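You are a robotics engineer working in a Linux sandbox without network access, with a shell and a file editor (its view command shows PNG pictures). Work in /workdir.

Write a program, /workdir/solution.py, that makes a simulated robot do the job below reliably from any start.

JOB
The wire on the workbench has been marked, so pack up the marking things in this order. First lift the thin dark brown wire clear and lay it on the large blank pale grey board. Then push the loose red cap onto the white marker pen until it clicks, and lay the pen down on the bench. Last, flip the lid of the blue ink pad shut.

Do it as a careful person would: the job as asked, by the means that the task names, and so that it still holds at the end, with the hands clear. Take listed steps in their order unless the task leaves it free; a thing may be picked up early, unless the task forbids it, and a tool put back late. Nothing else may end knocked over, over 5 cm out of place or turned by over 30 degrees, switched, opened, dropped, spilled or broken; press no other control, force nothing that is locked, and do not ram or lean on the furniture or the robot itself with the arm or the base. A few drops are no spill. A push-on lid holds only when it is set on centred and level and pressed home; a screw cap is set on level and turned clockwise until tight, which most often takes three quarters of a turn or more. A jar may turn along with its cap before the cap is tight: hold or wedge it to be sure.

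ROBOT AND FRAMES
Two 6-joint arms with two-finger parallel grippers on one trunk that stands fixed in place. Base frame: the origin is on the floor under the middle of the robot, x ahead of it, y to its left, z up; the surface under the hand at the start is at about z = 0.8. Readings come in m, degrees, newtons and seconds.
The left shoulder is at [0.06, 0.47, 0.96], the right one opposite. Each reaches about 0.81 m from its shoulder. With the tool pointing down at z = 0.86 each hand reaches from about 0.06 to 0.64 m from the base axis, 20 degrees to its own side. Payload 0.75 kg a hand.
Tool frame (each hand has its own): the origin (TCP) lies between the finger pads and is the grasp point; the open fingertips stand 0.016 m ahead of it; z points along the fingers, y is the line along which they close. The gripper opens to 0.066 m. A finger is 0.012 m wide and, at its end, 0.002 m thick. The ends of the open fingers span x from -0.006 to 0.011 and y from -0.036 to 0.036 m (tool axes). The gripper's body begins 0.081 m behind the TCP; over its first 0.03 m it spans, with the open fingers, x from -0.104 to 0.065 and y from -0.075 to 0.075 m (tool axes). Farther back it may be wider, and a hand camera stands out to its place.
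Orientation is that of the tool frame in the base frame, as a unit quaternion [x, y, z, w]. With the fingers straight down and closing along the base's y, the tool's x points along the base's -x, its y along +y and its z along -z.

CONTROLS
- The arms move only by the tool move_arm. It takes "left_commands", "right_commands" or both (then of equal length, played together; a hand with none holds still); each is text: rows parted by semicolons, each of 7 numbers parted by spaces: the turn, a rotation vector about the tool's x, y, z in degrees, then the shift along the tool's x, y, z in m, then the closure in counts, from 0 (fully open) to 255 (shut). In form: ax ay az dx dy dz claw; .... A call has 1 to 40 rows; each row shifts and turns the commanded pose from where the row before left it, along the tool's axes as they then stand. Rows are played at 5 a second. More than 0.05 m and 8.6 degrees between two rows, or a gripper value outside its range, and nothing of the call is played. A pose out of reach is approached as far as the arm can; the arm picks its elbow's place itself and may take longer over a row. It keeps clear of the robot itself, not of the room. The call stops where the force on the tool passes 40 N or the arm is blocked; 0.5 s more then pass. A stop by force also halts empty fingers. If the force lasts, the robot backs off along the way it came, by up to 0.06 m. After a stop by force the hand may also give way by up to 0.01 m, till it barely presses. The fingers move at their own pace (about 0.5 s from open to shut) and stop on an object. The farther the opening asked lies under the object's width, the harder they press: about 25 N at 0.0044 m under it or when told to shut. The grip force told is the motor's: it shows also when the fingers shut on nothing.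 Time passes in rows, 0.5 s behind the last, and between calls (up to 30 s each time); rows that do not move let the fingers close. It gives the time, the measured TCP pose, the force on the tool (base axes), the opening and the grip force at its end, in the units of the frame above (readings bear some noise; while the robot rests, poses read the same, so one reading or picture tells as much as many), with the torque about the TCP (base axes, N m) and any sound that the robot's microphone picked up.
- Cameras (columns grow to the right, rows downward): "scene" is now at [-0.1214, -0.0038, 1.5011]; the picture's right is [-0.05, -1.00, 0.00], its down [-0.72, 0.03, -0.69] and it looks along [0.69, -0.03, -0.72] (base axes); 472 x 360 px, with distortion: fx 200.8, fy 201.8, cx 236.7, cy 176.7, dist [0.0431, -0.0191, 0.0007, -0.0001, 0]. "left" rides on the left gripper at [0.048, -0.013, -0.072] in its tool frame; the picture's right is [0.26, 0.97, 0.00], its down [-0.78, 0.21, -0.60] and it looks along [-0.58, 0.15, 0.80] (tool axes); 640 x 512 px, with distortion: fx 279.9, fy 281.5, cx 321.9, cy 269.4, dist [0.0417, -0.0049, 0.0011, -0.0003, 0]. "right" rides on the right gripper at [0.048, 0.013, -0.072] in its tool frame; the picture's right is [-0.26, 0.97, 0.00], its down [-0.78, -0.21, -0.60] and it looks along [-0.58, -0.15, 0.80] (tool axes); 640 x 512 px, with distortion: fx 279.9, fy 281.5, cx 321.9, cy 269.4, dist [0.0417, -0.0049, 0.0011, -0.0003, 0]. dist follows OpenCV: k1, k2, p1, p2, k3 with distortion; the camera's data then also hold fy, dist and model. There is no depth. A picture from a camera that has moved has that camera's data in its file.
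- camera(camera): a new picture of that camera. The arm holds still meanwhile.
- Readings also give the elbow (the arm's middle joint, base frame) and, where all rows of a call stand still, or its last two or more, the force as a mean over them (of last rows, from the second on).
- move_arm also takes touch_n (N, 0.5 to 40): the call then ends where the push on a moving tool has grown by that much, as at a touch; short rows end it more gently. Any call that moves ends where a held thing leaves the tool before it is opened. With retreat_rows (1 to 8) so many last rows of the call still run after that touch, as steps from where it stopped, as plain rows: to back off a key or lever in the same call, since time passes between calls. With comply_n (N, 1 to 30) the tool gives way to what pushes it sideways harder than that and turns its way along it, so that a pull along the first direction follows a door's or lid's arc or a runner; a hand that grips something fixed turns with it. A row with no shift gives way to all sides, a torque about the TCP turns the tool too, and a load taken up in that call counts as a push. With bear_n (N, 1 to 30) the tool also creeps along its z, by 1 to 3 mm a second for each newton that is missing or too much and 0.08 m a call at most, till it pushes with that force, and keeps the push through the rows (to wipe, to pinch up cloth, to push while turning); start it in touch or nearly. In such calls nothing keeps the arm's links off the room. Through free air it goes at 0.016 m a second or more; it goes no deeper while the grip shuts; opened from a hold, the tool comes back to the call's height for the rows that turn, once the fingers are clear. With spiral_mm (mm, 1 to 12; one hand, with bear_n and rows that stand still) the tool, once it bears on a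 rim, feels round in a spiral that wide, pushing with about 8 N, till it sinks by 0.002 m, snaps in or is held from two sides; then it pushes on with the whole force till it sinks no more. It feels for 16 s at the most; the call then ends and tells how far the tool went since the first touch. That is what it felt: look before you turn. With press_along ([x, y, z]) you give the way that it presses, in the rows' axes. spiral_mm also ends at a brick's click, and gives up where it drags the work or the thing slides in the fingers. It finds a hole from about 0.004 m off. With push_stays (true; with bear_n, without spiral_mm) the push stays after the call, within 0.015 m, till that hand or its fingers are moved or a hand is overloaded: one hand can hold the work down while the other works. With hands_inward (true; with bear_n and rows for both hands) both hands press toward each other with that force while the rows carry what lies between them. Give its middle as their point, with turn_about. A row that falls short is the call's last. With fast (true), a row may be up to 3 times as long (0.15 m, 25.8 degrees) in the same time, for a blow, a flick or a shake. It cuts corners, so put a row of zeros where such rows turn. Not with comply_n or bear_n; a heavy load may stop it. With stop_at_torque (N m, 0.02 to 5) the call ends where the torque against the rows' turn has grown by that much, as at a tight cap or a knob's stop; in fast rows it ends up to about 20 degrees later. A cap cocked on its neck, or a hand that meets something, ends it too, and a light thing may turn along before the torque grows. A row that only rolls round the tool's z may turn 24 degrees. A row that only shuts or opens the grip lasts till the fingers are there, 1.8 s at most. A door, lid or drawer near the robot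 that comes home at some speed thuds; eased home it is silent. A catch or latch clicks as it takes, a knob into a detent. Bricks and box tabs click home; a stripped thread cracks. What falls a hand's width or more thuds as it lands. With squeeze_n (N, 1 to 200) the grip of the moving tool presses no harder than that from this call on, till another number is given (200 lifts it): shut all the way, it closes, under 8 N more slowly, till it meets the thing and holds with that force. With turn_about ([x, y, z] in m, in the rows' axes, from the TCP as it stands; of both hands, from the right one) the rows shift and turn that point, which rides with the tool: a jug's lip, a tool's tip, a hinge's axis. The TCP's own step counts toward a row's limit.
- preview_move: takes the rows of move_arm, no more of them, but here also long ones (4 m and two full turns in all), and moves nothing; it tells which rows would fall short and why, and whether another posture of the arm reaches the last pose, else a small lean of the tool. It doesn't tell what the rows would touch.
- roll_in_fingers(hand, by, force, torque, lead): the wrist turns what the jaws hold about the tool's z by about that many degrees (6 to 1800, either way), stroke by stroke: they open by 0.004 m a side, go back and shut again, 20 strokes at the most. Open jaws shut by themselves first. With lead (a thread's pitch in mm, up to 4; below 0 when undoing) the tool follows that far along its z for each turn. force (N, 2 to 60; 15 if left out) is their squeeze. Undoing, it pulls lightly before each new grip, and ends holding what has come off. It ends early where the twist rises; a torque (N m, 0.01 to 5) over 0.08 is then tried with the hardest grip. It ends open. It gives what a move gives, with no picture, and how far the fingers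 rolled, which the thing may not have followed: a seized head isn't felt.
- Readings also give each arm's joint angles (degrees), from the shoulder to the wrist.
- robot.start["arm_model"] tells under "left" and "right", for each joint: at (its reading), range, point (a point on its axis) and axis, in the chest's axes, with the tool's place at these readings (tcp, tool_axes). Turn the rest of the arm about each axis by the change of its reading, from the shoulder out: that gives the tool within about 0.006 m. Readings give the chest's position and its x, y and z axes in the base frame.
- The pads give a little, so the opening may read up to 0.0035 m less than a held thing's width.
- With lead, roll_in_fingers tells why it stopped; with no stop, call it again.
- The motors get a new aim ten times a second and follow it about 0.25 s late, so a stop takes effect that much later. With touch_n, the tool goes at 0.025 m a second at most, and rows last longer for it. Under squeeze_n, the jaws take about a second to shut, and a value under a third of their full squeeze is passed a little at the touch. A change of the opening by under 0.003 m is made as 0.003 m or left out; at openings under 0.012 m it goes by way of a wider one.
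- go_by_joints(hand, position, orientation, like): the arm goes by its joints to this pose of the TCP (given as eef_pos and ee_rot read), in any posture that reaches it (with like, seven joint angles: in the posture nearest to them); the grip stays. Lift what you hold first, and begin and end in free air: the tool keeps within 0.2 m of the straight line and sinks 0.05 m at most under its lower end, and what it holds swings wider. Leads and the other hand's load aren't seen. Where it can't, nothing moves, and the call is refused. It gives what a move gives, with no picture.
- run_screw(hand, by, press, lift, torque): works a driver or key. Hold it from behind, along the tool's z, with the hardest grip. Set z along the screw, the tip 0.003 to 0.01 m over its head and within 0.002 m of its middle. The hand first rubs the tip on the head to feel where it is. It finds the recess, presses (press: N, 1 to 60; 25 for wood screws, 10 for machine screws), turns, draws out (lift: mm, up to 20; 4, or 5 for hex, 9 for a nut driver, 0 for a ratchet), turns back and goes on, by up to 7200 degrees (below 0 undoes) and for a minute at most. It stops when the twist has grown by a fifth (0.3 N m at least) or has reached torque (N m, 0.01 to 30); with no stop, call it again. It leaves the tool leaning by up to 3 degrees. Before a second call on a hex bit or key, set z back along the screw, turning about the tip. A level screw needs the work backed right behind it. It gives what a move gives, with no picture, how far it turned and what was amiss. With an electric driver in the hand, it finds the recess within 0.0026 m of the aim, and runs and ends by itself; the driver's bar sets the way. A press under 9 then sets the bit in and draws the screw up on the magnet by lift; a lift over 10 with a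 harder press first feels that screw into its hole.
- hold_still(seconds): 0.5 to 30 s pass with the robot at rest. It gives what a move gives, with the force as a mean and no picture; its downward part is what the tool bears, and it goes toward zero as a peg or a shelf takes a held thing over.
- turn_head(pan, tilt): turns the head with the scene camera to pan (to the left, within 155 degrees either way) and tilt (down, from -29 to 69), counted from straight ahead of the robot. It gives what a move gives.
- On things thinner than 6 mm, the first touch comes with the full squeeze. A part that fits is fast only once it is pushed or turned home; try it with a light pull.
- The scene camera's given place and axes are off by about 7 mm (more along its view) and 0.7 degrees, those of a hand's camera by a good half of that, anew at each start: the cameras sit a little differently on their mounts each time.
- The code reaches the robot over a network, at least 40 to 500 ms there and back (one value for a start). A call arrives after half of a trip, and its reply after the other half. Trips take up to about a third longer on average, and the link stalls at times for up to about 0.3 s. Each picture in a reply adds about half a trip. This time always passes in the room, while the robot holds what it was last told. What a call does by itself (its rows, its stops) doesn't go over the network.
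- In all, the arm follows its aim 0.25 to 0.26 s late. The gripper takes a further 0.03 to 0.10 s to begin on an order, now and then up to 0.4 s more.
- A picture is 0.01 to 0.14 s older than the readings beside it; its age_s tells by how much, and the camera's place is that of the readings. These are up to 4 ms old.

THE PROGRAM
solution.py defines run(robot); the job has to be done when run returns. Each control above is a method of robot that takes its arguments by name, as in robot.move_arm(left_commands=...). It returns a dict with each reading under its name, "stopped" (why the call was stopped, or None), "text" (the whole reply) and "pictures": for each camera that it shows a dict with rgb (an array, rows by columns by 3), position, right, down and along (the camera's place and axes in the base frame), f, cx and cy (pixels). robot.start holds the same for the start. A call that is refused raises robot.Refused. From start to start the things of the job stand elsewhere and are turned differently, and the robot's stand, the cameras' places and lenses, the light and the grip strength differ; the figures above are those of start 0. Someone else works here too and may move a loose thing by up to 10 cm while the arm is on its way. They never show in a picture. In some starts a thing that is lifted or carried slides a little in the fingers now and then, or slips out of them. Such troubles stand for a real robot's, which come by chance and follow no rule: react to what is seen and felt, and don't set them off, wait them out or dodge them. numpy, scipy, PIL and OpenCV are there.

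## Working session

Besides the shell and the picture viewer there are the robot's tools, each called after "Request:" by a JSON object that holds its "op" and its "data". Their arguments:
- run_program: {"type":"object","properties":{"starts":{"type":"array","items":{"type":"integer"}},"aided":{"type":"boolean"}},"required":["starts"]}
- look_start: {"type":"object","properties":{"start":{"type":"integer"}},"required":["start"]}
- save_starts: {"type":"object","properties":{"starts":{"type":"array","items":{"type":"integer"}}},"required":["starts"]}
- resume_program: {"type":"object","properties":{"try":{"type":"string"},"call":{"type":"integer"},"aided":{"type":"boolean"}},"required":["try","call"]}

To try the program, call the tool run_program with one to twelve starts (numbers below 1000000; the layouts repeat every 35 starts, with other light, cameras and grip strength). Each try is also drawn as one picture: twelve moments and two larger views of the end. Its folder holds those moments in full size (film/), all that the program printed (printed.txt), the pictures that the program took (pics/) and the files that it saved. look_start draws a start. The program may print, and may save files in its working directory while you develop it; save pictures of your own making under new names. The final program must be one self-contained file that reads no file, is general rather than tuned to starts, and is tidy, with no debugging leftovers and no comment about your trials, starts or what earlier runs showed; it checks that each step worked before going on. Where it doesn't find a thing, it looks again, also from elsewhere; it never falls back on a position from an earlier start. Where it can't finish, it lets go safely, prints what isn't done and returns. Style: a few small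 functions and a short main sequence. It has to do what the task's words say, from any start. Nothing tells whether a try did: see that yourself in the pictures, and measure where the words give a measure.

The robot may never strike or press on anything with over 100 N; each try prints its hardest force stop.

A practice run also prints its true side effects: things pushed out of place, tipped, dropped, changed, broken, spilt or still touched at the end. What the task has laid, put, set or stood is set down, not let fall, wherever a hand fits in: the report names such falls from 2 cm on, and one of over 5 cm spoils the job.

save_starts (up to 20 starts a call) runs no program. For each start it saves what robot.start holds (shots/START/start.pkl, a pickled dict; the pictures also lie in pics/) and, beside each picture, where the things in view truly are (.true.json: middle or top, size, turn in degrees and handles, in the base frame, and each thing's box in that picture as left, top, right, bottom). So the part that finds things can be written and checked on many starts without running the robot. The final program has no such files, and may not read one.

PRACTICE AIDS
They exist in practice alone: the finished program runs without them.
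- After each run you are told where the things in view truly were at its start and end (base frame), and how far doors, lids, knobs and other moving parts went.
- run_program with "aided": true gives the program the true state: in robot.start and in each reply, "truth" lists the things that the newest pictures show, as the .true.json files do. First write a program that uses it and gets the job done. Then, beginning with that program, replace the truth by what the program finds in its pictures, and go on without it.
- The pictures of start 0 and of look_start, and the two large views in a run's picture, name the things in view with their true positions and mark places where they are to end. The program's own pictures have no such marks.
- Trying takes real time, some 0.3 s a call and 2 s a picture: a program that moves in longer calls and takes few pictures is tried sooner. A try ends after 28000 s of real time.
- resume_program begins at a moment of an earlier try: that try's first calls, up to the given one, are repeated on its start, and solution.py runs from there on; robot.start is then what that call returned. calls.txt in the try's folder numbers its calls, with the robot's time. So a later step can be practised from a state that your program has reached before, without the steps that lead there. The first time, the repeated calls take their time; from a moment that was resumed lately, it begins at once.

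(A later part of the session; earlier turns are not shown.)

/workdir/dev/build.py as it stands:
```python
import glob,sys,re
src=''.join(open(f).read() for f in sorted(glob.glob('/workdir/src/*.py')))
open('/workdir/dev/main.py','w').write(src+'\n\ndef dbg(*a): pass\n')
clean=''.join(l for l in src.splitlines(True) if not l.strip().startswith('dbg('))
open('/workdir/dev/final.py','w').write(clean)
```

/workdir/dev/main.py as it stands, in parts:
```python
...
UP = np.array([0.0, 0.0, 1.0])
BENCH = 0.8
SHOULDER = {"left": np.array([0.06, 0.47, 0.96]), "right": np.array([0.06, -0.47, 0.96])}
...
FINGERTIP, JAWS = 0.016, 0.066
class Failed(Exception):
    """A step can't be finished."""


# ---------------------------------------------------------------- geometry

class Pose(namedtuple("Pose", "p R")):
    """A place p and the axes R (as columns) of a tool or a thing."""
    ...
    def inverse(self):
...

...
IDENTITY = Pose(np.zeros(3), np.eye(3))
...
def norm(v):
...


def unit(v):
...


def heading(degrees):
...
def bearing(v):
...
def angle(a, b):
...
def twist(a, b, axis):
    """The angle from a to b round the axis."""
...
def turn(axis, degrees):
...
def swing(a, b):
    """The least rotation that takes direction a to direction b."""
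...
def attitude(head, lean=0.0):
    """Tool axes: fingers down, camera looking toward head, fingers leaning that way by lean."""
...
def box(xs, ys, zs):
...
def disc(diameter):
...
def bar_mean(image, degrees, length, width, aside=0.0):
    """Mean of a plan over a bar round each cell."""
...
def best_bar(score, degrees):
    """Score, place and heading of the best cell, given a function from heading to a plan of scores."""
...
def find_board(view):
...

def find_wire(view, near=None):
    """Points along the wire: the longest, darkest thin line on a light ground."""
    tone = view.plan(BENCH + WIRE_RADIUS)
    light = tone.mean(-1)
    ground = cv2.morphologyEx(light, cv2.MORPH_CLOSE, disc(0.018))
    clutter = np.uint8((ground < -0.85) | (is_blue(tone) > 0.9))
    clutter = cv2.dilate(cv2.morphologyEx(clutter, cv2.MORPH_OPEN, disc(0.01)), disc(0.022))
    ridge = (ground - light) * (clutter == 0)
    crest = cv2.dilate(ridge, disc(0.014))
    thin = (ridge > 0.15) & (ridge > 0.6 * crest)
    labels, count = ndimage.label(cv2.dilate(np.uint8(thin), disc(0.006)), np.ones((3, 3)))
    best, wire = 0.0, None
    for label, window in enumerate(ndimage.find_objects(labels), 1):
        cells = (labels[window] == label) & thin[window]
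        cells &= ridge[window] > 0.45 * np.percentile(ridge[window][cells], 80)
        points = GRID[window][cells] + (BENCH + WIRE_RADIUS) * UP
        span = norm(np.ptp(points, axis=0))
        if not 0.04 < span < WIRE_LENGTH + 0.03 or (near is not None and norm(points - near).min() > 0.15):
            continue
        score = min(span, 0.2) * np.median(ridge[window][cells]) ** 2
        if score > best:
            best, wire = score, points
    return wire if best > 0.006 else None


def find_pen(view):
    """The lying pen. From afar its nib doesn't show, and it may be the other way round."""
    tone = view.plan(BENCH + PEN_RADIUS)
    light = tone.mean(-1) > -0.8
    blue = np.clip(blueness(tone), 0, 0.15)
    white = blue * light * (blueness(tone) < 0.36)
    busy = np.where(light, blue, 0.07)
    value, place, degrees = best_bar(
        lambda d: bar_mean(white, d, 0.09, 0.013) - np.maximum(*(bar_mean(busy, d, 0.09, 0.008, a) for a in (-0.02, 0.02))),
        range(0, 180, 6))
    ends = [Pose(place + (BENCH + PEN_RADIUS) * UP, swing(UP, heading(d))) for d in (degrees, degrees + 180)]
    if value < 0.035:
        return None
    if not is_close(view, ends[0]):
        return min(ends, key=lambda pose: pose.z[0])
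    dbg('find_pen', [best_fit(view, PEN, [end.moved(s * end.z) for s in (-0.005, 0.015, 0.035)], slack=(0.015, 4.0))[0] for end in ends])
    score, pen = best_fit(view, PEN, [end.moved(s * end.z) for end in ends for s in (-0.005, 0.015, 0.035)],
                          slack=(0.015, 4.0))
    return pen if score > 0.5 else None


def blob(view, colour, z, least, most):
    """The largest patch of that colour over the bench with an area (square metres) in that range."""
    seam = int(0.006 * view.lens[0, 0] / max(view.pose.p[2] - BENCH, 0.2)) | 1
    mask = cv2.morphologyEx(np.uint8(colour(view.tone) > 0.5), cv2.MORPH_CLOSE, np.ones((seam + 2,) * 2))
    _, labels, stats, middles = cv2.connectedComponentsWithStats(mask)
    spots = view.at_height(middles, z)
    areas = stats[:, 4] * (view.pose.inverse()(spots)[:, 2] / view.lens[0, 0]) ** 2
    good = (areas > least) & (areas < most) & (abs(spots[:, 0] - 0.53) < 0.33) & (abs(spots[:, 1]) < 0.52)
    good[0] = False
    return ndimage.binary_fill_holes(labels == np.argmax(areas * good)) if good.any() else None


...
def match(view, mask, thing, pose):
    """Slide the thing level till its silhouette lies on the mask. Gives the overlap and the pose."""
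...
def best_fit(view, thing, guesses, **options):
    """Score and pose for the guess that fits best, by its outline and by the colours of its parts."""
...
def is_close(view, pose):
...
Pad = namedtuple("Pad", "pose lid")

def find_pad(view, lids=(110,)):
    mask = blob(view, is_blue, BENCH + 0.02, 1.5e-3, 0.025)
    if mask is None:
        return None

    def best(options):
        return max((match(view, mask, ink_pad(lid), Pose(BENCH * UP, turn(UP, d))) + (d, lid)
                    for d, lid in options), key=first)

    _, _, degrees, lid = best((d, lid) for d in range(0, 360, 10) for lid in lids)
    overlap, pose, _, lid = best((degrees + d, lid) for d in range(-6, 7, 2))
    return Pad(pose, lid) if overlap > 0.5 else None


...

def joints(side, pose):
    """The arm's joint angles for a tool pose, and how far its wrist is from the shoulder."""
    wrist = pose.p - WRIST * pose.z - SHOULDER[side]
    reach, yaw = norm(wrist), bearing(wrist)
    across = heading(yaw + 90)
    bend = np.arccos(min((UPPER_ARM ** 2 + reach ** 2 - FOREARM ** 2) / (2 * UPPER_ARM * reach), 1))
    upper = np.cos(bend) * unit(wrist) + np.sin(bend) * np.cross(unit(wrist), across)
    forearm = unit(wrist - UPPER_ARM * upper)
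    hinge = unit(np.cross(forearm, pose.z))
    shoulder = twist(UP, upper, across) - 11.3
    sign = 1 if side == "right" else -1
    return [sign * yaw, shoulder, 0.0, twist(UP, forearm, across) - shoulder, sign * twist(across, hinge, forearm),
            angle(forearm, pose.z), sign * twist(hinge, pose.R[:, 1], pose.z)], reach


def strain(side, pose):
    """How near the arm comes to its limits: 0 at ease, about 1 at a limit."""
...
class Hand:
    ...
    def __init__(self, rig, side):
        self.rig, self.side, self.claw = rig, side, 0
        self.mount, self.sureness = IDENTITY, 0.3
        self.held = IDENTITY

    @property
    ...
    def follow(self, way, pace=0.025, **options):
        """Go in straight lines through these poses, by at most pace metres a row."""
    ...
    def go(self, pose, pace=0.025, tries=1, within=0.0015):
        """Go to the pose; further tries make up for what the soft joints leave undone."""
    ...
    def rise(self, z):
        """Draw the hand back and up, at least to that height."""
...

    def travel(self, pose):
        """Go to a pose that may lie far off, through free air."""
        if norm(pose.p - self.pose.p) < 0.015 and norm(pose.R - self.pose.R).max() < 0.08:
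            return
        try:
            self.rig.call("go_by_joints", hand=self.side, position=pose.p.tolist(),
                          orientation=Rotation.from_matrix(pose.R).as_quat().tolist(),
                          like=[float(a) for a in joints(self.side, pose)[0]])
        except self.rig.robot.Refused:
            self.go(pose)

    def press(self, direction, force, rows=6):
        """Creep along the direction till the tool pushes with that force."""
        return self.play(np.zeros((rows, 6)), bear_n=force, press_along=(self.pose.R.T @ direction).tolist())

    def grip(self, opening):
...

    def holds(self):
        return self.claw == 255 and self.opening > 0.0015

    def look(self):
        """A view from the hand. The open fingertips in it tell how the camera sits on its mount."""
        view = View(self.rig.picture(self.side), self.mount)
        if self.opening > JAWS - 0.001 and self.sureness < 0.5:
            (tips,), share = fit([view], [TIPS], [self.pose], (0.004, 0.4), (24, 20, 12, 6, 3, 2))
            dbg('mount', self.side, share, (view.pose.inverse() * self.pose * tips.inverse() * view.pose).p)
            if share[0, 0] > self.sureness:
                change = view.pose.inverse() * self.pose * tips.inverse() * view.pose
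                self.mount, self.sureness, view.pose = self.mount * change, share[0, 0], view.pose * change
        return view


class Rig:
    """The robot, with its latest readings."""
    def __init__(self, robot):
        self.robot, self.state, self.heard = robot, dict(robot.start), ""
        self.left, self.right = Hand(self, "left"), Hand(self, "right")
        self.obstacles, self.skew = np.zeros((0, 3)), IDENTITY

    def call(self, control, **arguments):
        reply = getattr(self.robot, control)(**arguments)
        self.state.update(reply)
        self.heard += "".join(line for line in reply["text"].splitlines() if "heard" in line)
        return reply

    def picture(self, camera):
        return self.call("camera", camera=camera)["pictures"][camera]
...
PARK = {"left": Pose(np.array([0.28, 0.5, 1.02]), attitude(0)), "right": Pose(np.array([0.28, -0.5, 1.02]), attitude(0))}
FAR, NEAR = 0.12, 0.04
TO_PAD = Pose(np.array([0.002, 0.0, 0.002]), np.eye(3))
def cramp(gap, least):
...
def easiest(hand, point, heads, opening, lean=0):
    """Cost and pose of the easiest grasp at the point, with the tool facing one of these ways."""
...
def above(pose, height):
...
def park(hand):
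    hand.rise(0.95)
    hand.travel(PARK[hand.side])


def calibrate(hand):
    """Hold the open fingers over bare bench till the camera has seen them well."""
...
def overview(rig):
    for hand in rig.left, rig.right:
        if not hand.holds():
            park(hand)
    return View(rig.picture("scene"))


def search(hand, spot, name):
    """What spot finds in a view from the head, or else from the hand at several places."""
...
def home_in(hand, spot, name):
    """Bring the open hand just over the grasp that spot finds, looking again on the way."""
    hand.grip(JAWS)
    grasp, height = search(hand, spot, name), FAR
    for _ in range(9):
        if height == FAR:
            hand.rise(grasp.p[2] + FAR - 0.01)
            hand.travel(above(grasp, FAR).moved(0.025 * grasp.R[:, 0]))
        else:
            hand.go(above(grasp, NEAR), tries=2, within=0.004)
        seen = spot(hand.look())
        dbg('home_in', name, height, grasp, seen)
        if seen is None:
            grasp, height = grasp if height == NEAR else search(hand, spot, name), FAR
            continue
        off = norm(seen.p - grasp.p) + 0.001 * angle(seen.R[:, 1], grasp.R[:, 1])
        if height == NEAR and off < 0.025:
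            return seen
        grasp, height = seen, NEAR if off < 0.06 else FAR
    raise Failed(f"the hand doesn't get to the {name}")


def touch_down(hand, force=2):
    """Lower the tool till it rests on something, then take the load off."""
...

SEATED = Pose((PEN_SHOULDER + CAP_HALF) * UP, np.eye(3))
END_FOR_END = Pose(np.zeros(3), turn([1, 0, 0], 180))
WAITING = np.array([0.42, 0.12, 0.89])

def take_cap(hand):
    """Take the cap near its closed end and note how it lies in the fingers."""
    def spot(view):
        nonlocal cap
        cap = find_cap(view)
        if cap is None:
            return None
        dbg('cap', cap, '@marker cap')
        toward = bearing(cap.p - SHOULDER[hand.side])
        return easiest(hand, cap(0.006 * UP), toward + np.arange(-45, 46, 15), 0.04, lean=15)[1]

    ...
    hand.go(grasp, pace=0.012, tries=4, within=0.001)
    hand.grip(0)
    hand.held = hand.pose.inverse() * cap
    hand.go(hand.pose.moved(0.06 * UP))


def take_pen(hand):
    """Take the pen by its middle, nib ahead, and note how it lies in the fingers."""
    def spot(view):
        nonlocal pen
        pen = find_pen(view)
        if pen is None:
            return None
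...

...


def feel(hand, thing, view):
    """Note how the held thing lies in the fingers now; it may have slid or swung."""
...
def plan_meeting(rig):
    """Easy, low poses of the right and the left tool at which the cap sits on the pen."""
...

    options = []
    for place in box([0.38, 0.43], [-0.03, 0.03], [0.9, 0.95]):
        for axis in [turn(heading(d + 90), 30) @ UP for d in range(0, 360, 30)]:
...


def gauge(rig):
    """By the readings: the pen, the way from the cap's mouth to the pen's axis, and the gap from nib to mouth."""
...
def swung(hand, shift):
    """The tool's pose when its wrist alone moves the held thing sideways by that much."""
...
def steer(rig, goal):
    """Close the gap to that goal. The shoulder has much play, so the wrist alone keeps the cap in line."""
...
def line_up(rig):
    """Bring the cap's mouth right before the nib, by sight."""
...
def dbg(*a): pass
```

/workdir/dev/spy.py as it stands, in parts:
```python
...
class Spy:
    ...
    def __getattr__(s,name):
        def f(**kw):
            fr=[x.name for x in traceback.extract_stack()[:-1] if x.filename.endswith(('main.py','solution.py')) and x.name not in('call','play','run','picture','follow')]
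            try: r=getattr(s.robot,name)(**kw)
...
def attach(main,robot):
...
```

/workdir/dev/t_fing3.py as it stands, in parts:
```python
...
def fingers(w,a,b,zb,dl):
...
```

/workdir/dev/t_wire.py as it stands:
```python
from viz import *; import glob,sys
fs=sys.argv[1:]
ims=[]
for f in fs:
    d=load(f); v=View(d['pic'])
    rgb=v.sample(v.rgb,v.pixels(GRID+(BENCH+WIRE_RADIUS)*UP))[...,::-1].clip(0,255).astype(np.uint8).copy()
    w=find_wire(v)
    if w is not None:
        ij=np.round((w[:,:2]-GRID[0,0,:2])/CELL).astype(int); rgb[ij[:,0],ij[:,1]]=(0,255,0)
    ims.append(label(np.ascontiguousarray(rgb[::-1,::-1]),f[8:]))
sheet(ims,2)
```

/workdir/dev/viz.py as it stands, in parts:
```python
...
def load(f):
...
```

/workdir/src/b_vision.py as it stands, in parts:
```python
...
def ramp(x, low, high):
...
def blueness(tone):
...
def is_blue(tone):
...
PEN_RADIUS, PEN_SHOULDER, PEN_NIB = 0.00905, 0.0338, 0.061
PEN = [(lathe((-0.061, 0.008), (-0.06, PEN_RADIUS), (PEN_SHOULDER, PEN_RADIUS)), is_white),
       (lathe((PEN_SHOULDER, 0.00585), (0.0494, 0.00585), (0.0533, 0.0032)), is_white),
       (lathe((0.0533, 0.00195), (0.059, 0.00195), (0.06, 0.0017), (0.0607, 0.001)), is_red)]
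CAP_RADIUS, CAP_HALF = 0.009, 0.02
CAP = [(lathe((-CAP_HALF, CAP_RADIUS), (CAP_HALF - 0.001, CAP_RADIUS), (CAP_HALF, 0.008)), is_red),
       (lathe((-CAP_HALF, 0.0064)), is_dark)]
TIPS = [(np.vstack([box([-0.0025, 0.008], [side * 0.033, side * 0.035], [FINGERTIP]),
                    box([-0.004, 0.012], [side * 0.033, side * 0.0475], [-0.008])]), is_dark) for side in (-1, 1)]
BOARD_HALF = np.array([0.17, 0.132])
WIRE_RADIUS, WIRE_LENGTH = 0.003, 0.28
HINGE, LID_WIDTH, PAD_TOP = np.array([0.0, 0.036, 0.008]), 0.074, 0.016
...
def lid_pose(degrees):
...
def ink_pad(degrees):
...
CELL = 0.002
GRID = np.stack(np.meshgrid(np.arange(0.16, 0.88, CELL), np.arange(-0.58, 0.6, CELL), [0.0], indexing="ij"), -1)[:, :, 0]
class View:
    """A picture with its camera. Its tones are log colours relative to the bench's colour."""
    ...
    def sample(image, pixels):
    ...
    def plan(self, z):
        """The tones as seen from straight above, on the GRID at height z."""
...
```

```bash
cd /workdir; python3 - <<'E'
p='src/a_core.py'; s=open(p).read()
s=s.replace('''    """A step can't be finished."""
''','''    """A step can't be finished."""


class Slipped(Exception):
    """A held thing has left the fingers."""
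''')
open(p,'w').write(s)

p='src/b_vision.py'; s=open(p).read()
s=s.replace('''TIPS = [''','''SEATED = Pose((PEN_SHOULDER + CAP_HALF) * UP, np.eye(3))
CAPPED_PEN = [PEN[0], (SEATED(CAP[0][0]), is_red)]
TIPS = [''')
open(p,'w').write(s)

p='src/c_find.py'; s=open(p).read()
a=s.index('def find_wire'); b=s.index('def find_pen')
s=s[:a]+'''def thin_lines(view):
    """A plan of how much darker than their light ground the thin lines are."""
    tone = view.plan(BENCH + WIRE_RADIUS)
    light = tone.mean(-1)
    ground = cv2.morphologyEx(light, cv2.MORPH_CLOSE, disc(0.018))
    clutter = np.uint8((ground < -0.85) | (is_blue(tone) > 0.9) | (abs(GRID[..., 1]) > 0.53))
    clutter = cv2.dilate(cv2.morphologyEx(clutter, cv2.MORPH_OPEN, disc(0.01)), disc(0.022))
    return (ground - light) * (clutter == 0)


def spread(points):
    """The points' standard deviations along their main axes, and the first of those axes."""
    _, sizes, axes = np.linalg.svd(points - points.mean(0), full_matrices=False)
    return sizes / np.sqrt(len(points)), axes[0]


def find_wire(view):
    """Points along the wire: the longest, darkest thin line that is bent."""
    ridge = thin_lines(view)
    thin = (ridge > 0.13) & (ridge > 0.6 * cv2.dilate(ridge, disc(0.014)))
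    labels, _ = ndimage.label(cv2.dilate(np.uint8(thin), disc(0.006)), np.ones((3, 3)))
    best, wire = 0.0, None
    for label, window in enumerate(ndimage.find_objects(labels), 1):
        cells = (labels[window] == label) & thin[window]
        cells &= ridge[window] > 0.45 * np.percentile(ridge[window][cells], 80)
        points = GRID[window][cells] + (BENCH + WIRE_RADIUS) * UP
        span = norm(np.ptp(points, axis=0))
        if 0.11 < span < WIRE_LENGTH + 0.03:
            score = min(span, 0.2) * min(np.median(ridge[window][cells]), 0.6) * ramp(spread(points)[0][1], 0.005, 0.015)
            dbg('wire?', points.mean(0), span, np.median(ridge[window][cells]), spread(points)[0][1], score)
            if score > best:
                best, wire = score, points
    return wire if best > 0.02 else None


def track_wire(view, wire):
    """The wire's points moved a little, onto the parts of it that the view shows."""
    lines = cv2.GaussianBlur(np.float32(ramp(thin_lines(view), 0.25, 0.6)), (0, 0), 0.003 / CELL)
    shifts = box(*[np.arange(-0.04, 0.041, CELL)] * 2, [0])[:, None]
    options = []
    for degrees in range(-12, 13, 3):
        places = (wire - wire.mean(0)) @ turn(UP, degrees).T + wire.mean(0) + shifts
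        scores = view.sample(lines, (places - GRID[0, 0])[..., 1::-1] / CELL).mean(1)
        options.append((scores.max(), places[scores.argmax()]))
    score, moved = max(options, key=first)
    dbg('track', score, moved.mean(0) - wire.mean(0))
    return moved if score > 0.2 else None


'''+s[b:]
a=s.index('def find_pen'); b=s.index('def blob')
s=s[:a]+'''def find_pen(view, thing, toward):
    """The lying pen. Unless the view shows its tip well, it is taken to point roughly toward that way."""
    tone = view.plan(BENCH + PEN_RADIUS)
    light = tone.mean(-1) > -0.8
    blue = np.clip(blueness(tone), 0, 0.15)
    white = blue * light * (blueness(tone) < 0.36)
    busy = np.where(light, blue, 0.07)
    value, place, degrees = best_bar(
        lambda d: bar_mean(white, d, 0.09, 0.013) - np.maximum(*(bar_mean(busy, d, 0.09, 0.008, a) for a in (-0.02, 0.02))),
        range(0, 180, 6))
    if value < 0.035:
        return None
    axis = heading(degrees) * np.copysign(1, heading(degrees) @ toward)
    ends = [Pose(place + (BENCH + PEN_RADIUS) * UP, swing(UP, way)) for way in (axis, -axis)]
    if not is_close(view, ends[0]):
        return ends[0].moved(0.012 * axis)
    (score, pen), (other_score, other) = (
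        best_fit(view, thing, [end.moved(s * end.z) for s in (-0.005, 0.015, 0.035)], slack=(0.015, 4.0)) for end in ends)
    dbg('find_pen', score, other_score)
    if max(score, other_score) < 0.5:
        return None
    return other if other_score > score + 0.1 else pen


'''+s[b:]
a=s.index('def find_pad')
s=s[:a]+'''def find_pad(view, lids=(110,), before=None):
    """The ink pad and which of these angles its lid stands at. In doubt it faces as it did before."""
    mask = blob(view, is_blue, BENCH + 0.02, 1.5e-3, 0.025)
    if mask is None:
        return None

    def tried(degrees, lid):
        overlap, pose = match(view, mask, ink_pad(lid), Pose(BENCH * UP, turn(UP, degrees)))
        return overlap - 0.08 * (before is not None and angle(before.pose.R[:, 0], pose.R[:, 0]) > 35), Pad(pose, lid)

    _, pad = max((tried(degrees, lid) for degrees in range(0, 360, 10) for lid in lids), key=first)
    score, pad = max((tried(bearing(pad.pose.R[:, 0]) + d, pad.lid) for d in range(-6, 7, 2)), key=first)
    dbg('find_pad', score, pad.pose, bearing(pad.pose.R[:, 0]), pad.lid, '@ink pad', '@ink pad lid')
    return pad if score > 0.5 else None


def pad_points(pad):
    """Points all over the ink pad and its lid."""
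    base = box(np.linspace(-0.055, 0.055, 8), np.linspace(-0.036, 0.036, 5), [PAD_TOP])
    lid = box(np.linspace(-0.056, 0.056, 10), np.linspace(-LID_WIDTH, 0, 5), [0.006])
    return pad.pose(np.vstack([base, lid_pose(pad.lid)(lid)]))
'''
open(p,'w').write(s)

p='src/d_hand.py'; s=open(p).read()
s=s.replace("        self.held = IDENTITY\n","        self.load, self.held = None, IDENTITY\n")
a=s.index('    def travel'); b=s.index('    def press')
s=s[:a]+'''    def travel(self, pose):
        """Go to a pose that may lie far off, high over the things on the bench."""
        if norm(pose.p - self.pose.p) > 0.05 or norm(pose.R - self.pose.R).max() > 0.35:
            self.rise(HIGH)
            over = pose.moved(max(HIGH - pose.p[2], 0) * UP)
            try:
                self.rig.call("go_by_joints", hand=self.side, position=over.p.tolist(),
                              orientation=Rotation.from_matrix(over.R).as_quat().tolist(),
                              like=[float(a) for a in joints(self.side, over)[0]])
            except self.rig.robot.Refused:
                self.go(over)
        if norm(pose.p - self.pose.p) > 0.015 or norm(pose.R - self.pose.R).max() > 0.08:
            self.go(pose)

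'''+s[b:]
a=s.index('    def holds'); b=s.index('    def look')
s=s[:a]+'''    def take(self, name):
        self.grip(0)
        if self.opening < EMPTY:
            raise Slipped(name)
        self.load = name

    def let_go(self, opening):
        self.load = None
        self.grip(opening)

'''+s[b:]
s=s.replace('''        return reply

    def picture''','''        for hand in self.left, self.right:
            if hand.load and hand.opening < EMPTY:
                lost, hand.load = hand.load, None
                raise Slipped(lost)
        return reply

    def picture''')
s=s.replace('''def joints(side, pose):''','''HIGH, EMPTY = 0.96, 0.0012


def joints(side, pose):''')
s=s.replace('''        self.obstacles, self.skew = np.zeros((0, 3)), IDENTITY
''','''        self.obstacles, self.skew, self.pen_place = np.zeros((0, 3)), IDENTITY, None
''')
open(p,'w').write(s)

p='src/e_take.py'; s=open(p).read()
s=s.replace('''    hand.rise(0.95)
    hand.travel(PARK[hand.side])
''','''    hand.travel(PARK[hand.side])
''')
s=s.replace('''        if not hand.holds():
            park(hand)
    return View(rig.picture("scene"))
''','''        if not hand.load:
            park(hand)
    view = View(rig.picture("scene"))
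    pad = find_pad(view)
    rig.obstacles = pad_points(pad) if pad else rig.obstacles
    return view
''')
s=s.replace("            hand.rise(grasp.p[2] + FAR - 0.01)\n","")
open(p,'w').write(s)

open('src/f_wire.py','w').write('''

# ---------------------------------------------------------------- the wire

def pinch(hand, wire):
    """The best grasp across the wire: near its middle, where it is straight."""
    options = []
    for point in wire[np.unique(np.round(wire / 0.012), axis=0, return_index=True)[1]]:
        piece = wire[norm(wire - point) < 0.02]
        if len(piece) > 8:
            sizes, along = spread(piece)
            point = wire[norm(wire - point) < 0.007].mean(0)
            cost, pose = easiest(hand, point * [1, 1, 0] + (BENCH + FINGERTIP) * UP, [bearing(along), bearing(-along)], 0.035)
            options.append((cost + (norm(point - wire.mean(0)) / 0.04) ** 2 + (sizes[1] / 0.006) ** 2, pose))
    return min(options, key=first)[1]


def take_wire(hand):
    """Take the wire and lift it clear. Gives the tool's pose and the wire's points as it was taken."""
    def spot(view):
        nonlocal wire
        wire = find_wire(view) if wire is None else track_wire(view, wire)
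        dbg('wire', None if wire is None else wire.mean(0), '@brown wire')
        return None if wire is None else pinch(hand, wire)

    wire = None
    grasp = home_in(hand, spot, "wire")
    hand.grip(0.035)
    hand.go(above(grasp, 0.008), pace=0.012, tries=2)
    touch_down(hand)
    hand.take("wire")
    taken, pad = hand.pose, hand.rig.obstacles * [1, 1, 0]
    gap = np.min(norm(pad[:, None] - wire * [1, 1, 0]), initial=1.0)
    away = unit(wire.mean(0) * [1, 1, 0] - pad.mean(0)) * (0.05 - gap) if gap < 0.04 else np.zeros(3)
    hand.follow([taken.moved(0.015 * UP), taken.moved(0.02 * UP + away), taken.moved(0.13 * UP + away)], pace=0.012)
    return taken, wire


def margin(board, points):
    """How far the points keep inside the board's edges."""
    return np.min(BOARD_HALF - abs(board.inverse()(points)[:, :2]))


def plan_laying(hand, taken, wire, board):
    """The tool's pose that has the wire lying in the middle of the board."""
    middle = (wire.min(0) + wire.max(0)) / 2
    head, lean = bearing(taken.R[:, 1]) - 90, twist(taken.z, -UP, taken.R[:, 1])
    options = []
    for degrees in range(-90, 91, 10):
        move = Pose(board.p + WIRE_RADIUS * UP, turn(UP, degrees)) * IDENTITY.moved(-middle)
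        cost, pose = easiest(hand, move(taken(TO_PAD.p)), [head + degrees], 0.035, lean)
        options.append((cost + 3 * cramp(margin(board, move(wire)), 0.06) + (degrees / 150) ** 2, pose))
    dbg('laying', head, lean, min(options, key=first))
    return min(options, key=first)[1]


def move_wire(rig):
    """Lay the wire on the board. Tells whether it lies there."""
    hand = rig.left
    board = search(hand, find_board, "board")
    taken, wire = take_wire(hand)
    for _ in range(3):
        place = plan_laying(hand, taken, wire, board)
        hand.go(place.moved(0.12 * UP))
        before, board = board, find_board(View(rig.picture("scene"))) or board
        dbg('board', before, board, '@blank backing board')
        if norm(board.p - before.p) < 0.02:
            break
    hand.go(place.moved(0.012 * UP), pace=0.012, tries=2, within=0.005)
    touch_down(hand)
    hand.let_go(0.012)
    hand.grip(0.035)
    hand.go(hand.pose.moved(0.06 * UP), pace=0.012)
    board, wire = search(hand, find_board, "board"), search(hand, find_wire, "wire")
    dbg('laid', margin(board, wire), '@brown wire')
    return margin(board, wire) > 0.008
''')
import os
os.rename('src/f_cap.py','src/g_cap.py')
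p='src/g_cap.py'; s=open(p).read()
s=s.replace('''SEATED = Pose((PEN_SHOULDER + CAP_HALF) * UP, np.eye(3))
END_FOR_END = Pose(np.zeros(3), turn([1, 0, 0], 180))
''','')
s=s.replace('''    hand.grip(0)
    hand.held = hand.pose.inverse() * cap
''','''    hand.take("cap")
    hand.held = hand.pose.inverse() * cap
''')
s=s.replace('def take_pen(hand):','def take_pen(hand, thing):')
s=s.replace("        pen = find_pen(view)\n","        pen = find_pen(view, thing, pen.z if pen else heading(180))\n")
s=s.replace('''    hand.grip(0)
    hand.held = Pose(np.array([0.003, 0, 0.007]), hand.pose.R.T @ pen.R)
    hand.go(hand.pose.moved(0.06 * UP))
    return pen
''','''    hand.take("pen")
    hand.held = Pose(np.array([0.003, 0, 0.007]), hand.pose.R.T @ pen.R)
    hand.rig.pen_place = hand.rig.pen_place or pen
    hand.go(hand.pose.moved(0.06 * UP))
''')
s=s.replace("[0.9, 0.95]):","[0.93, 0.97]):")
s+='''

def slide_on(rig):
    """Slide the cap over the nib. Tells whether it has passed the rim of the pen's neck."""
    steer(rig, -0.004)
    for _ in range(4):
        pen, aside, gap = gauge(rig)
        dbg('slide_on', (1000 * rig.left.pose.R.T @ aside).round(1), round(1000 * gap, 1))
        if gap < -0.012:
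            return True
        rig.left.go(swung(rig.left, 0.7 * aside).moved(-0.005 * pen.z), pace=0.003)
    return gauge(rig)[2] < -0.012


def push_home(rig):
    """Push the cap along the pen, harder and harder. Tells whether it has clicked."""
    for force in 8, 12, 16, 20:
        rig.left.press(-gauge(rig)[0].z, force, 8)
        dbg('push', force, round(1000 * gauge(rig)[2], 1), rig.heard)
        if has_clicked(rig):
            return True
    return False


def has_clicked(rig):
    return "snap" in rig.heard or "click" in rig.heard


def bring_together(rig):
    """Take cap and pen, as far as they aren't in hand, and hold the cap before the nib."""
    left, right = rig.left, rig.right
    if not left.load:
        take_cap(left)
    left.go(Pose(WAITING, left.pose.R))
    feel(left, CAP, left.look())
    if not right.load:
        take_pen(right, PEN)
    feel(right, PEN, right.look())
    pen_tool, cap_tool = plan_meeting(rig)
    axis = (pen_tool * right.held).z
    left.rise(HIGH + 0.02)
    right.travel(pen_tool.moved(0.03 * UP))
    right.go(pen_tool)
    left.travel(cap_tool.moved(0.1 * axis))
    left.go(cap_tool.moved(0.06 * axis))


def cap_pen(rig):
    """Push the cap onto the pen. Tells whether it has clicked."""
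    bring_together(rig)
    rig.heard = ""
    for _ in range(5):
        done = line_up(rig) and slide_on(rig) and push_home(rig)
        if done:
            rig.left.let_go(0.045)
        rig.left.go(rig.left.pose.moved(0.05 * gauge(rig)[0].z), pace=0.008)
        if done:
            return True
    return False


def resting_place(rig):
    """Where the capped pen is to lie: about where it lay, clear of the bench's edge and the ink pad."""
    start = rig.pen_place
    line = box([0], [0], np.linspace(-0.06, 0.074, 12))

    def cost(pen):
        gap = np.min(norm((pen(line)[:, None] - rig.obstacles)[..., :2]), initial=1.0)
        return 4 * cramp(gap, 0.05) + ((pen.p[0] - start.p[0] - 0.03) / 0.03) ** 2 + ((pen.p[1] - start.p[1]) / 0.03) ** 2

    shifts = box(np.arange(-0.01, 0.03, 0.005), np.arange(-0.025, 0.03, 0.005), [0])
    return min((start.moved(shift) for shift in shifts[norm(shifts) < 0.027]), key=cost)


def lay_pen(rig):
    """Lay the capped pen down. Tells whether it lies where it should."""
    hand = rig.right
    if not hand.load:
        take_pen(hand, CAPPED_PEN)
    overview(rig)
    feel(hand, CAPPED_PEN, hand.look())
    pen = resting_place(rig)
    axes = attitude(bearing(pen.z))
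    axes = swing(axes @ hand.held.z, pen.z * [1, 1, 0]) @ axes
    place = Pose(pen.p * [1, 1, 0] + (BENCH + PEN_RADIUS) * UP - axes @ hand.held.p, axes)
    hand.travel(place.moved(0.1 * UP))
    hand.go(place.moved(0.015 * UP), pace=0.012, tries=2, within=0.004)
    touch_down(hand)
    hand.let_go(0.024)
    hand.grip(0.04)
    hand.go(hand.pose.moved(0.06 * UP), pace=0.012)
    lying = search(hand, lambda view: find_pen(view, CAPPED_PEN, pen.z), "pen")
    dbg('laid pen', pen, lying, '@marker pen')
    return norm((lying.p - pen.p)[:2]) < 0.035
'''
open(p,'w').write(s)

open('src/h_lid.py','w').write('''

# ---------------------------------------------------------------- the ink pad

LID_ANGLES = (0, 30, 70, 110, 135)
# The way of the fingertips: how far behind the hinge and how far above it.
STROKE = [(0.065, 0.1), (0.065, 0.047), (0.043, 0.05), (0.018, 0.057), (-0.005, 0.056), (-0.022, 0.049),
          (-0.036, 0.038), (-0.045, 0.022)]


def plan_stroke(hand, pad):
    """The tool's poses that push the lid over with the back of a finger."""
    tips = pad.pose(HINGE + np.array([(0, behind, up) for behind, up in STROKE]))
    outward = heading(bearing(pad.pose.p - SHOULDER[hand.side]) + 90)
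    options = []
    for skew in range(-30, 31, 15):
        for head in bearing(pad.pose.R[:, 0]) + skew + np.array([0, 180]):
            for lean in range(0, 45, 5):
                axes = turn(outward, -lean) @ attitude(head)
                way = [Pose(tip - FINGERTIP * axes[:, 2], axes) for tip in tips]
                cost = sum(strain(hand.side, way[k]) for k in (0, 1, -1))
                options.append((cost + (lean / 30) ** 2 + (skew / 30) ** 2, way))
    dbg('stroke', min(options, key=first)[0], min(options, key=first)[1][0], joints(hand.side, min(options, key=first)[1][0])[0])
    return min(options, key=first)[1]


def shut_lid(rig):
    """Push the lid over and down. Tells whether it is shut."""
    def spot(view):
        nonlocal pad
        pad = find_pad(view, LID_ANGLES, pad)
        return pad and Pose(pad.pose([0, 0.015, 0.1]), plan_stroke(hand, pad)[0].R)

    hand, pad = rig.right, None
    home_in(hand, spot, "ink pad")
    way = plan_stroke(hand, pad)
    hand.grip(0)
    hand.go(way[0], tries=2, within=0.004)
    hand.follow(way[1:], pace=0.007)
    touch_down(hand, 4)
    hand.go(hand.pose.moved(0.09 * UP), pace=0.015)
    hand.grip(JAWS)
    hand.go(hand.pose.moved(0.06 * UP))
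    return (spot(hand.look()) or search(hand, spot, "ink pad")) and pad.lid == 0


# ---------------------------------------------------------------- the job

STEPS = [(move_wire, "the wire is not on the board"), (cap_pen, "the cap is not on the pen"),
         (lay_pen, "the pen is not laid down"), (shut_lid, "the ink pad is not shut")]


def attempt(step, rig):
    """Do the step, and again if it didn't work or something slipped."""
    for _ in range(5):
        try:
            if step(rig):
                return
        except Slipped as lost:
            print(f"The {lost} is not in the fingers; trying again.")
    raise Failed("it didn't work in five tries")


def clear_hands(rig):
    """Set down whatever is still held, and draw both hands back."""
    for hand in rig.left, rig.right:
        if hand.load:
            hand.load = None
            place = np.array([0.4, 0.1 if hand is rig.left else -0.12, BENCH + 0.06])
            hand.travel(Pose(place, attitude(bearing(place - SHOULDER[hand.side]))))
            touch_down(hand)
            hand.grip(0.04)
        park(hand)


def run(robot):
    rig, todo = Rig(robot), list(STEPS)
    try:
        rig.call("turn_head", pan=0, tilt=48)
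        for hand in rig.right, rig.left:
            calibrate(hand)
            park(hand)
        while todo:
            attempt(todo[0][0], rig)
            todo.pop(0)
    except (Failed, robot.Refused) as reason:
        print(f"Stopped: {reason}. Not done: " + "; ".join(text for _, text in todo) + ".")
    clear_hands(rig)
''')
open('solution.py','w').write('''import sys; sys.path.insert(0,'/workdir/dev')
import main, spy
def run(robot):
    main.run(spy.attach(main,robot))
''')
E
cd dev; python3 build.py; python3 t_wire.py ../runs/006_start1/001* ../runs/006_start9/001* ../runs/007_start22/001* ../runs/007_start3/001* ../runs/006_start1/013* ../runs/006_start9/013*; python3 - <<'E'
from viz import *; from data import *
import time
M.dbg=lambda *a: print('   ',*a) if a[0]=='track' else None
class Rg: obstacles=np.zeros((0,3))
class H: side='left'; rig=Rg
for r in ('006_start1','006_start9'):
    w=find_wire(View(load(f'../runs/{r}/001_scene_over.pkl')['pic']))
    for f in ('004_left_wire_far','005_left_wire_near'):
        t=time.time(); w=track_wire(View(load(f'../runs/{r}/{f}.pkl')['pic']),w); t1=time.time(); g=pinch(H,w); print(w.mean(0),g.p,g.z,joints('left',g),t1-t,time.time()-t1)
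    print(twist(g.z,-UP,g.R[:,1]),bearing(g.R[:,1])-90,bearing(g.z))
E
```

```text
    track 0.5072594 [-0.002 -0.018  0.   ]
[ 0.5297 -0.0519  0.803 ] [ 0.5227 -0.0535  0.8188] [ 0.5283 -0.3661 -0.766 ] ([np.float64(51.59254210257561), np.float64(59.21039806518017), 0.0, np.float64(48.2604185985946), np.float64(-18.865753177497513), np.float64(35.242432494149995), np.float64(28.67499687751647)], np.float64(0.5747536656924654)) 0.33664464950561523 0.5555918216705322
    track 0.5412859 [-0.004  0.004  0.   ]
[ 0.5257 -0.0479  0.803 ] [ 0.5095 -0.0428  0.8165] [ 0.4647 -0.3363 -0.8192] ([np.float64(51.324926862427944), np.float64(57.29955334189181), 0.0, np.float64(50.425114673408615), np.float64(-14.006585971819398), np.float64(39.10144599404779), np.float64(-156.3003876893486)], np.float64(0.5710230740311717)) 0.2337796688079834 0.5808370113372803
-34.99999999996499 -215.8904588839295 -35.89045888392952
    track 0.5522404 [ 0.004 -0.02   0.   ]
[ 0.5111 -0.0177  0.803 ] [ 0.4902 -0.0311  0.8187] [ 0.3282 -0.3772 -0.866 ] ([np.float64(49.41647075767329), np.float64(53.53117604469672), 0.0, np.float64(55.575956059523705), np.float64(-0.34119463450772586), np.float64(40.89412478320209), np.float64(0.6448049975433703)], np.float64(0.561329658162822)) 0.17278361320495605 0.41875219345092773
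    track 0.40292057 [-0.     0.012  0.   ]
[ 0.5111 -0.0057  0.803 ] [ 0.489  -0.0167  0.8187] [ 0.2582 -0.3346 -0.9063] ([np.float64(48.04630235498965), np.float64(53.912112585320486), 0.0, np.float64(53.2202816213842), np.float64(2.442172805391008), np.float64(47.95513511153731), np.float64(-5.529159741086687)], np.float64(0.5659047519431967)) 0.1629502773284912 0.41548681259155273
24.999999999974996 -52.340383778788826 -52.34038377878884
```

View /workdir/dev/m.png

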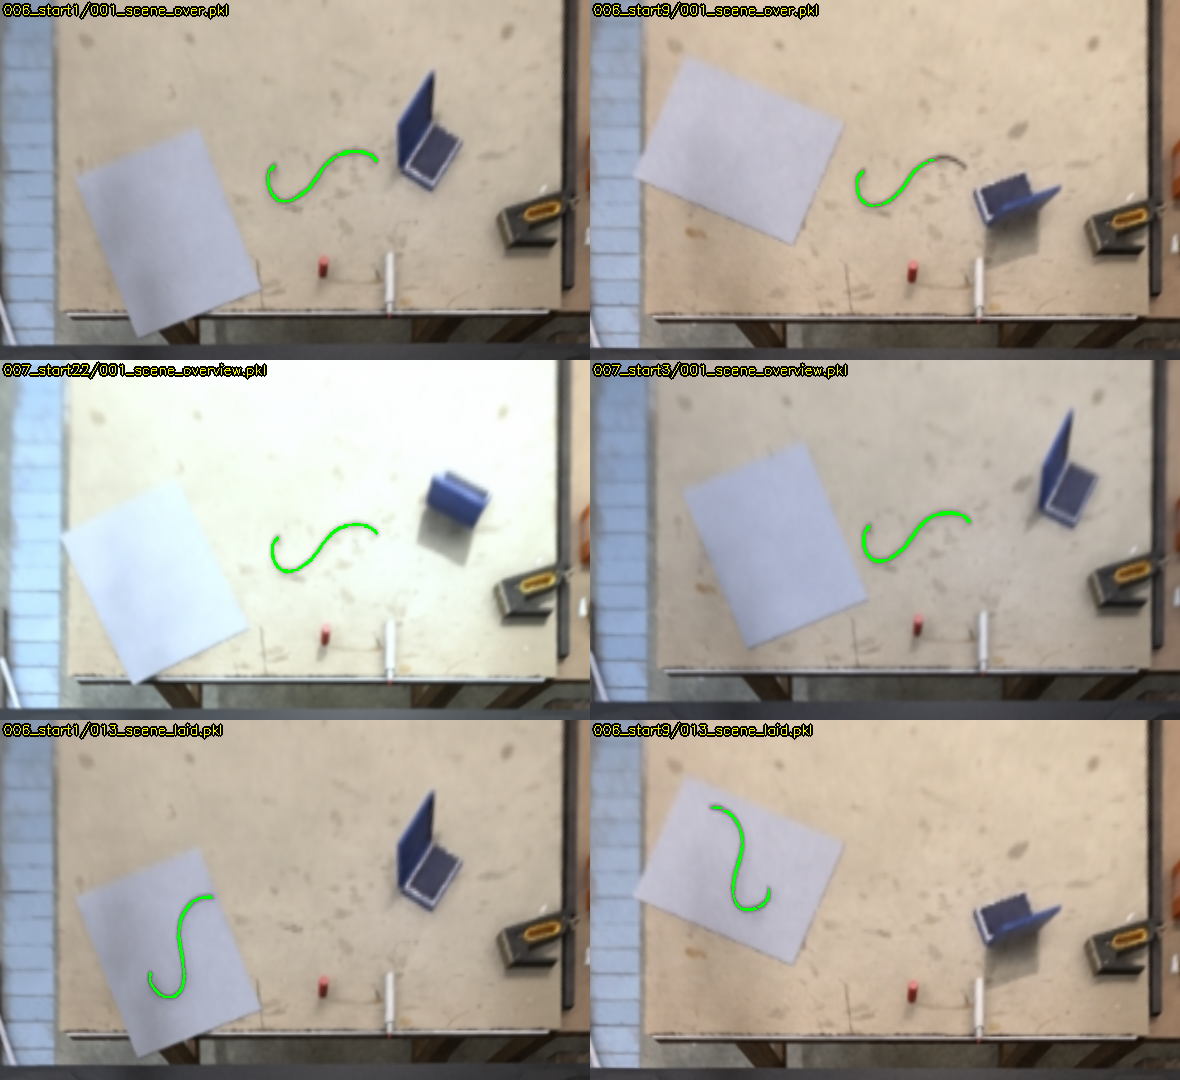

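```bash
cd /workdir; python3 - <<'E'
p='src/c_find.py'; s=open(p).read()
s=s.replace("cv2.dilate(np.uint8(thin), disc(0.006))","cv2.dilate(np.uint8(thin), disc(0.01))")
open(p,'w').write(s)
p='src/f_wire.py'; s=open(p).read()
s=s.replace('''            cost, pose = easiest(hand, point * [1, 1, 0] + (BENCH + FINGERTIP) * UP, [bearing(along), bearing(-along)], 0.035)
''','''            outward = bearing(along * (along @ (point - SHOULDER[hand.side])))
            cost, pose = easiest(hand, point * [1, 1, 0] + (BENCH + FINGERTIP) * UP, [outward], 0.035)
''')
s=s.replace('''    """The tool's pose that has the wire lying in the middle of the board."""
''','''    """The tool's pose that has the wire in the middle of the board, even if it has rolled over in the fingers."""
    wire = np.vstack([wire, taken(taken.inverse()(wire) * [1, -1, 1])])
''')
s=s.replace('''    middle = (wire.min(0) + wire.max(0)) / 2
''','''    middle = np.r_[cv2.minEnclosingCircle(np.float32(1000 * wire[:, :2]))[0], 1000 * BENCH] / 1000
''')
s=s.replace("Pose(board.p + WIRE_RADIUS * UP, turn","Pose(board.p, turn")
open(p,'w').write(s)
E
cd dev; python3 build.py; python3 - <<'E'
from viz import *; from data import *
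for f in ('006_start1/001_scene_over','006_start9/001_scene_over','007_start22/001_scene_overview','007_start3/001_scene_overview','007_start8/001_scene_overview'):
    w=find_wire(View(load(f'../runs/{f}.pkl')['pic'])); print(w.mean(0),np.ptp(w,axis=0))
E
```

```text
[ 0.5317 -0.0339  0.803 ] [0.104 0.22  0.   ]
[ 0.5177 -0.0246  0.803 ] [0.1   0.218 0.   ]
[ 0.5058 -0.0322  0.803 ] [0.1   0.212 0.   ]
[ 0.5286 -0.0379  0.803 ] [0.102 0.216 0.   ]
[ 0.506  -0.0308  0.803 ] [0.1   0.216 0.   ]
```

Request:
{"op": "run_program", "data": {"starts": [1], "aided": true}}

```text
start 1: the program ran to its end; ended at 279 s after 209 calls; force stops 0; side effects: ink pad was pushed out of place; picture: runs/014_start1/film.png
truly, at the start (base frame, m): brown wire middle [0.524, -0.032, 0.803]; blank backing board middle [0.41, 0.256, 0.801], turned -159.0 degrees; marker pen middle [0.299, -0.18, 0.809], turned -90.0 degrees; ink pad lid middle [0.583, -0.218, 0.84], turned to 110.1 degrees (shut 0.0, open 179.0); marker cap middle [0.33, -0.05, 0.82], turned -90.0 degrees; staple gun middle [0.426, -0.466, 0.811], turned -73.0 degrees; staple gun lever middle [0.382, -0.468, 0.811], turned to -0.0 degrees (shut 0.0, open 26.0); staple magazine middle [0.462, -0.486, 0.811], slid to 0.0003 (shut 0.0, open 0.09); board offcut middle [0.493, -0.483, 0.801], turned -90.0 degrees; magazine catch middle [0.456, -0.529, 0.811], turned to -0.0 degrees (shut 0.0, open 28.0); ink pad middle [0.553, -0.264, 0.807], turned -33.0 degrees; board offcut middle [0.419, -0.593, 0.776], turned -90.0 degrees; packing tape roll middle [0.411, -0.638, 0.799], turned -90.0 degrees; moulding chip middle [0.458, -0.625, 0.777], turned -90.0 degrees; staple box middle [0.563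, -0.618, 0.789], turned 179.0 degrees; moulding length middle [0.665, -0.549, 0.782], turned -1.0 degrees
truly, at the end (base frame, m): brown wire middle [0.403, 0.258, 0.806]; blank backing board middle [0.413, 0.251, 0.801], turned -159.0 degrees; marker pen middle [0.327, -0.181, 0.809], turned -90.0 degrees; ink pad lid middle [0.512, -0.317, 0.822], turned to 149.1 degrees (shut 0.0, open 179.0); staple gun lever middle [0.38, -0.472, 0.811], turned to -0.0 degrees (shut 0.0, open 26.0); staple gun middle [0.424, -0.468, 0.811], turned -70.0 degrees; magazine catch middle [0.457, -0.53, 0.811], turned to -0.0 degrees (shut 0.0, open 28.0); staple magazine middle [0.461, -0.487, 0.811], slid to 0.0003 (shut 0.0, open 0.09); packing tape roll middle [0.411, -0.638, 0.799], turned -90.0 degrees; board offcut middle [0.419, -0.593, 0.776], turned -90.0 degrees; board offcut middle [0.493, -0.483, 0.801], turned -90.0 degrees; ink pad middle [0.472, -0.375, 0.807], turned -35.0 degrees; moulding chip middle [0.458, -0.625, 0.777], turned -90.0 degrees; marker cap middle [0.273, -0.181, 0.809], turned 89.0 degrees; staple box middle [0.563, -0.618, 0.789], turned 179.0 degrees; foam board strip middle [0.463, -0.773, 0.777], turned -37.0 degrees
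truly, parts that move: ink pad lid turns from 0 (shut) to 179 (open) degrees: 110.1 at the start, 110.1 to 149.1 on the way, 149.1 at the end; staple gun lever turns from 0 (shut) to 26 (open) degrees: -0 at the start, -0 to -0 on the way, -0 at the end; staple magazine slides from 0 (shut) to 90 (open) mm: 0.3 at the start, 0.3 to 0.3 on the way, 0.3 at the end; magazine catch turns from 0 (shut) to 28 (open) degrees: -0 at the start, -0 to -0 on the way, -0 at the end
Stopped: it didn't work in five tries. Not done: the ink pad is not shut.
```

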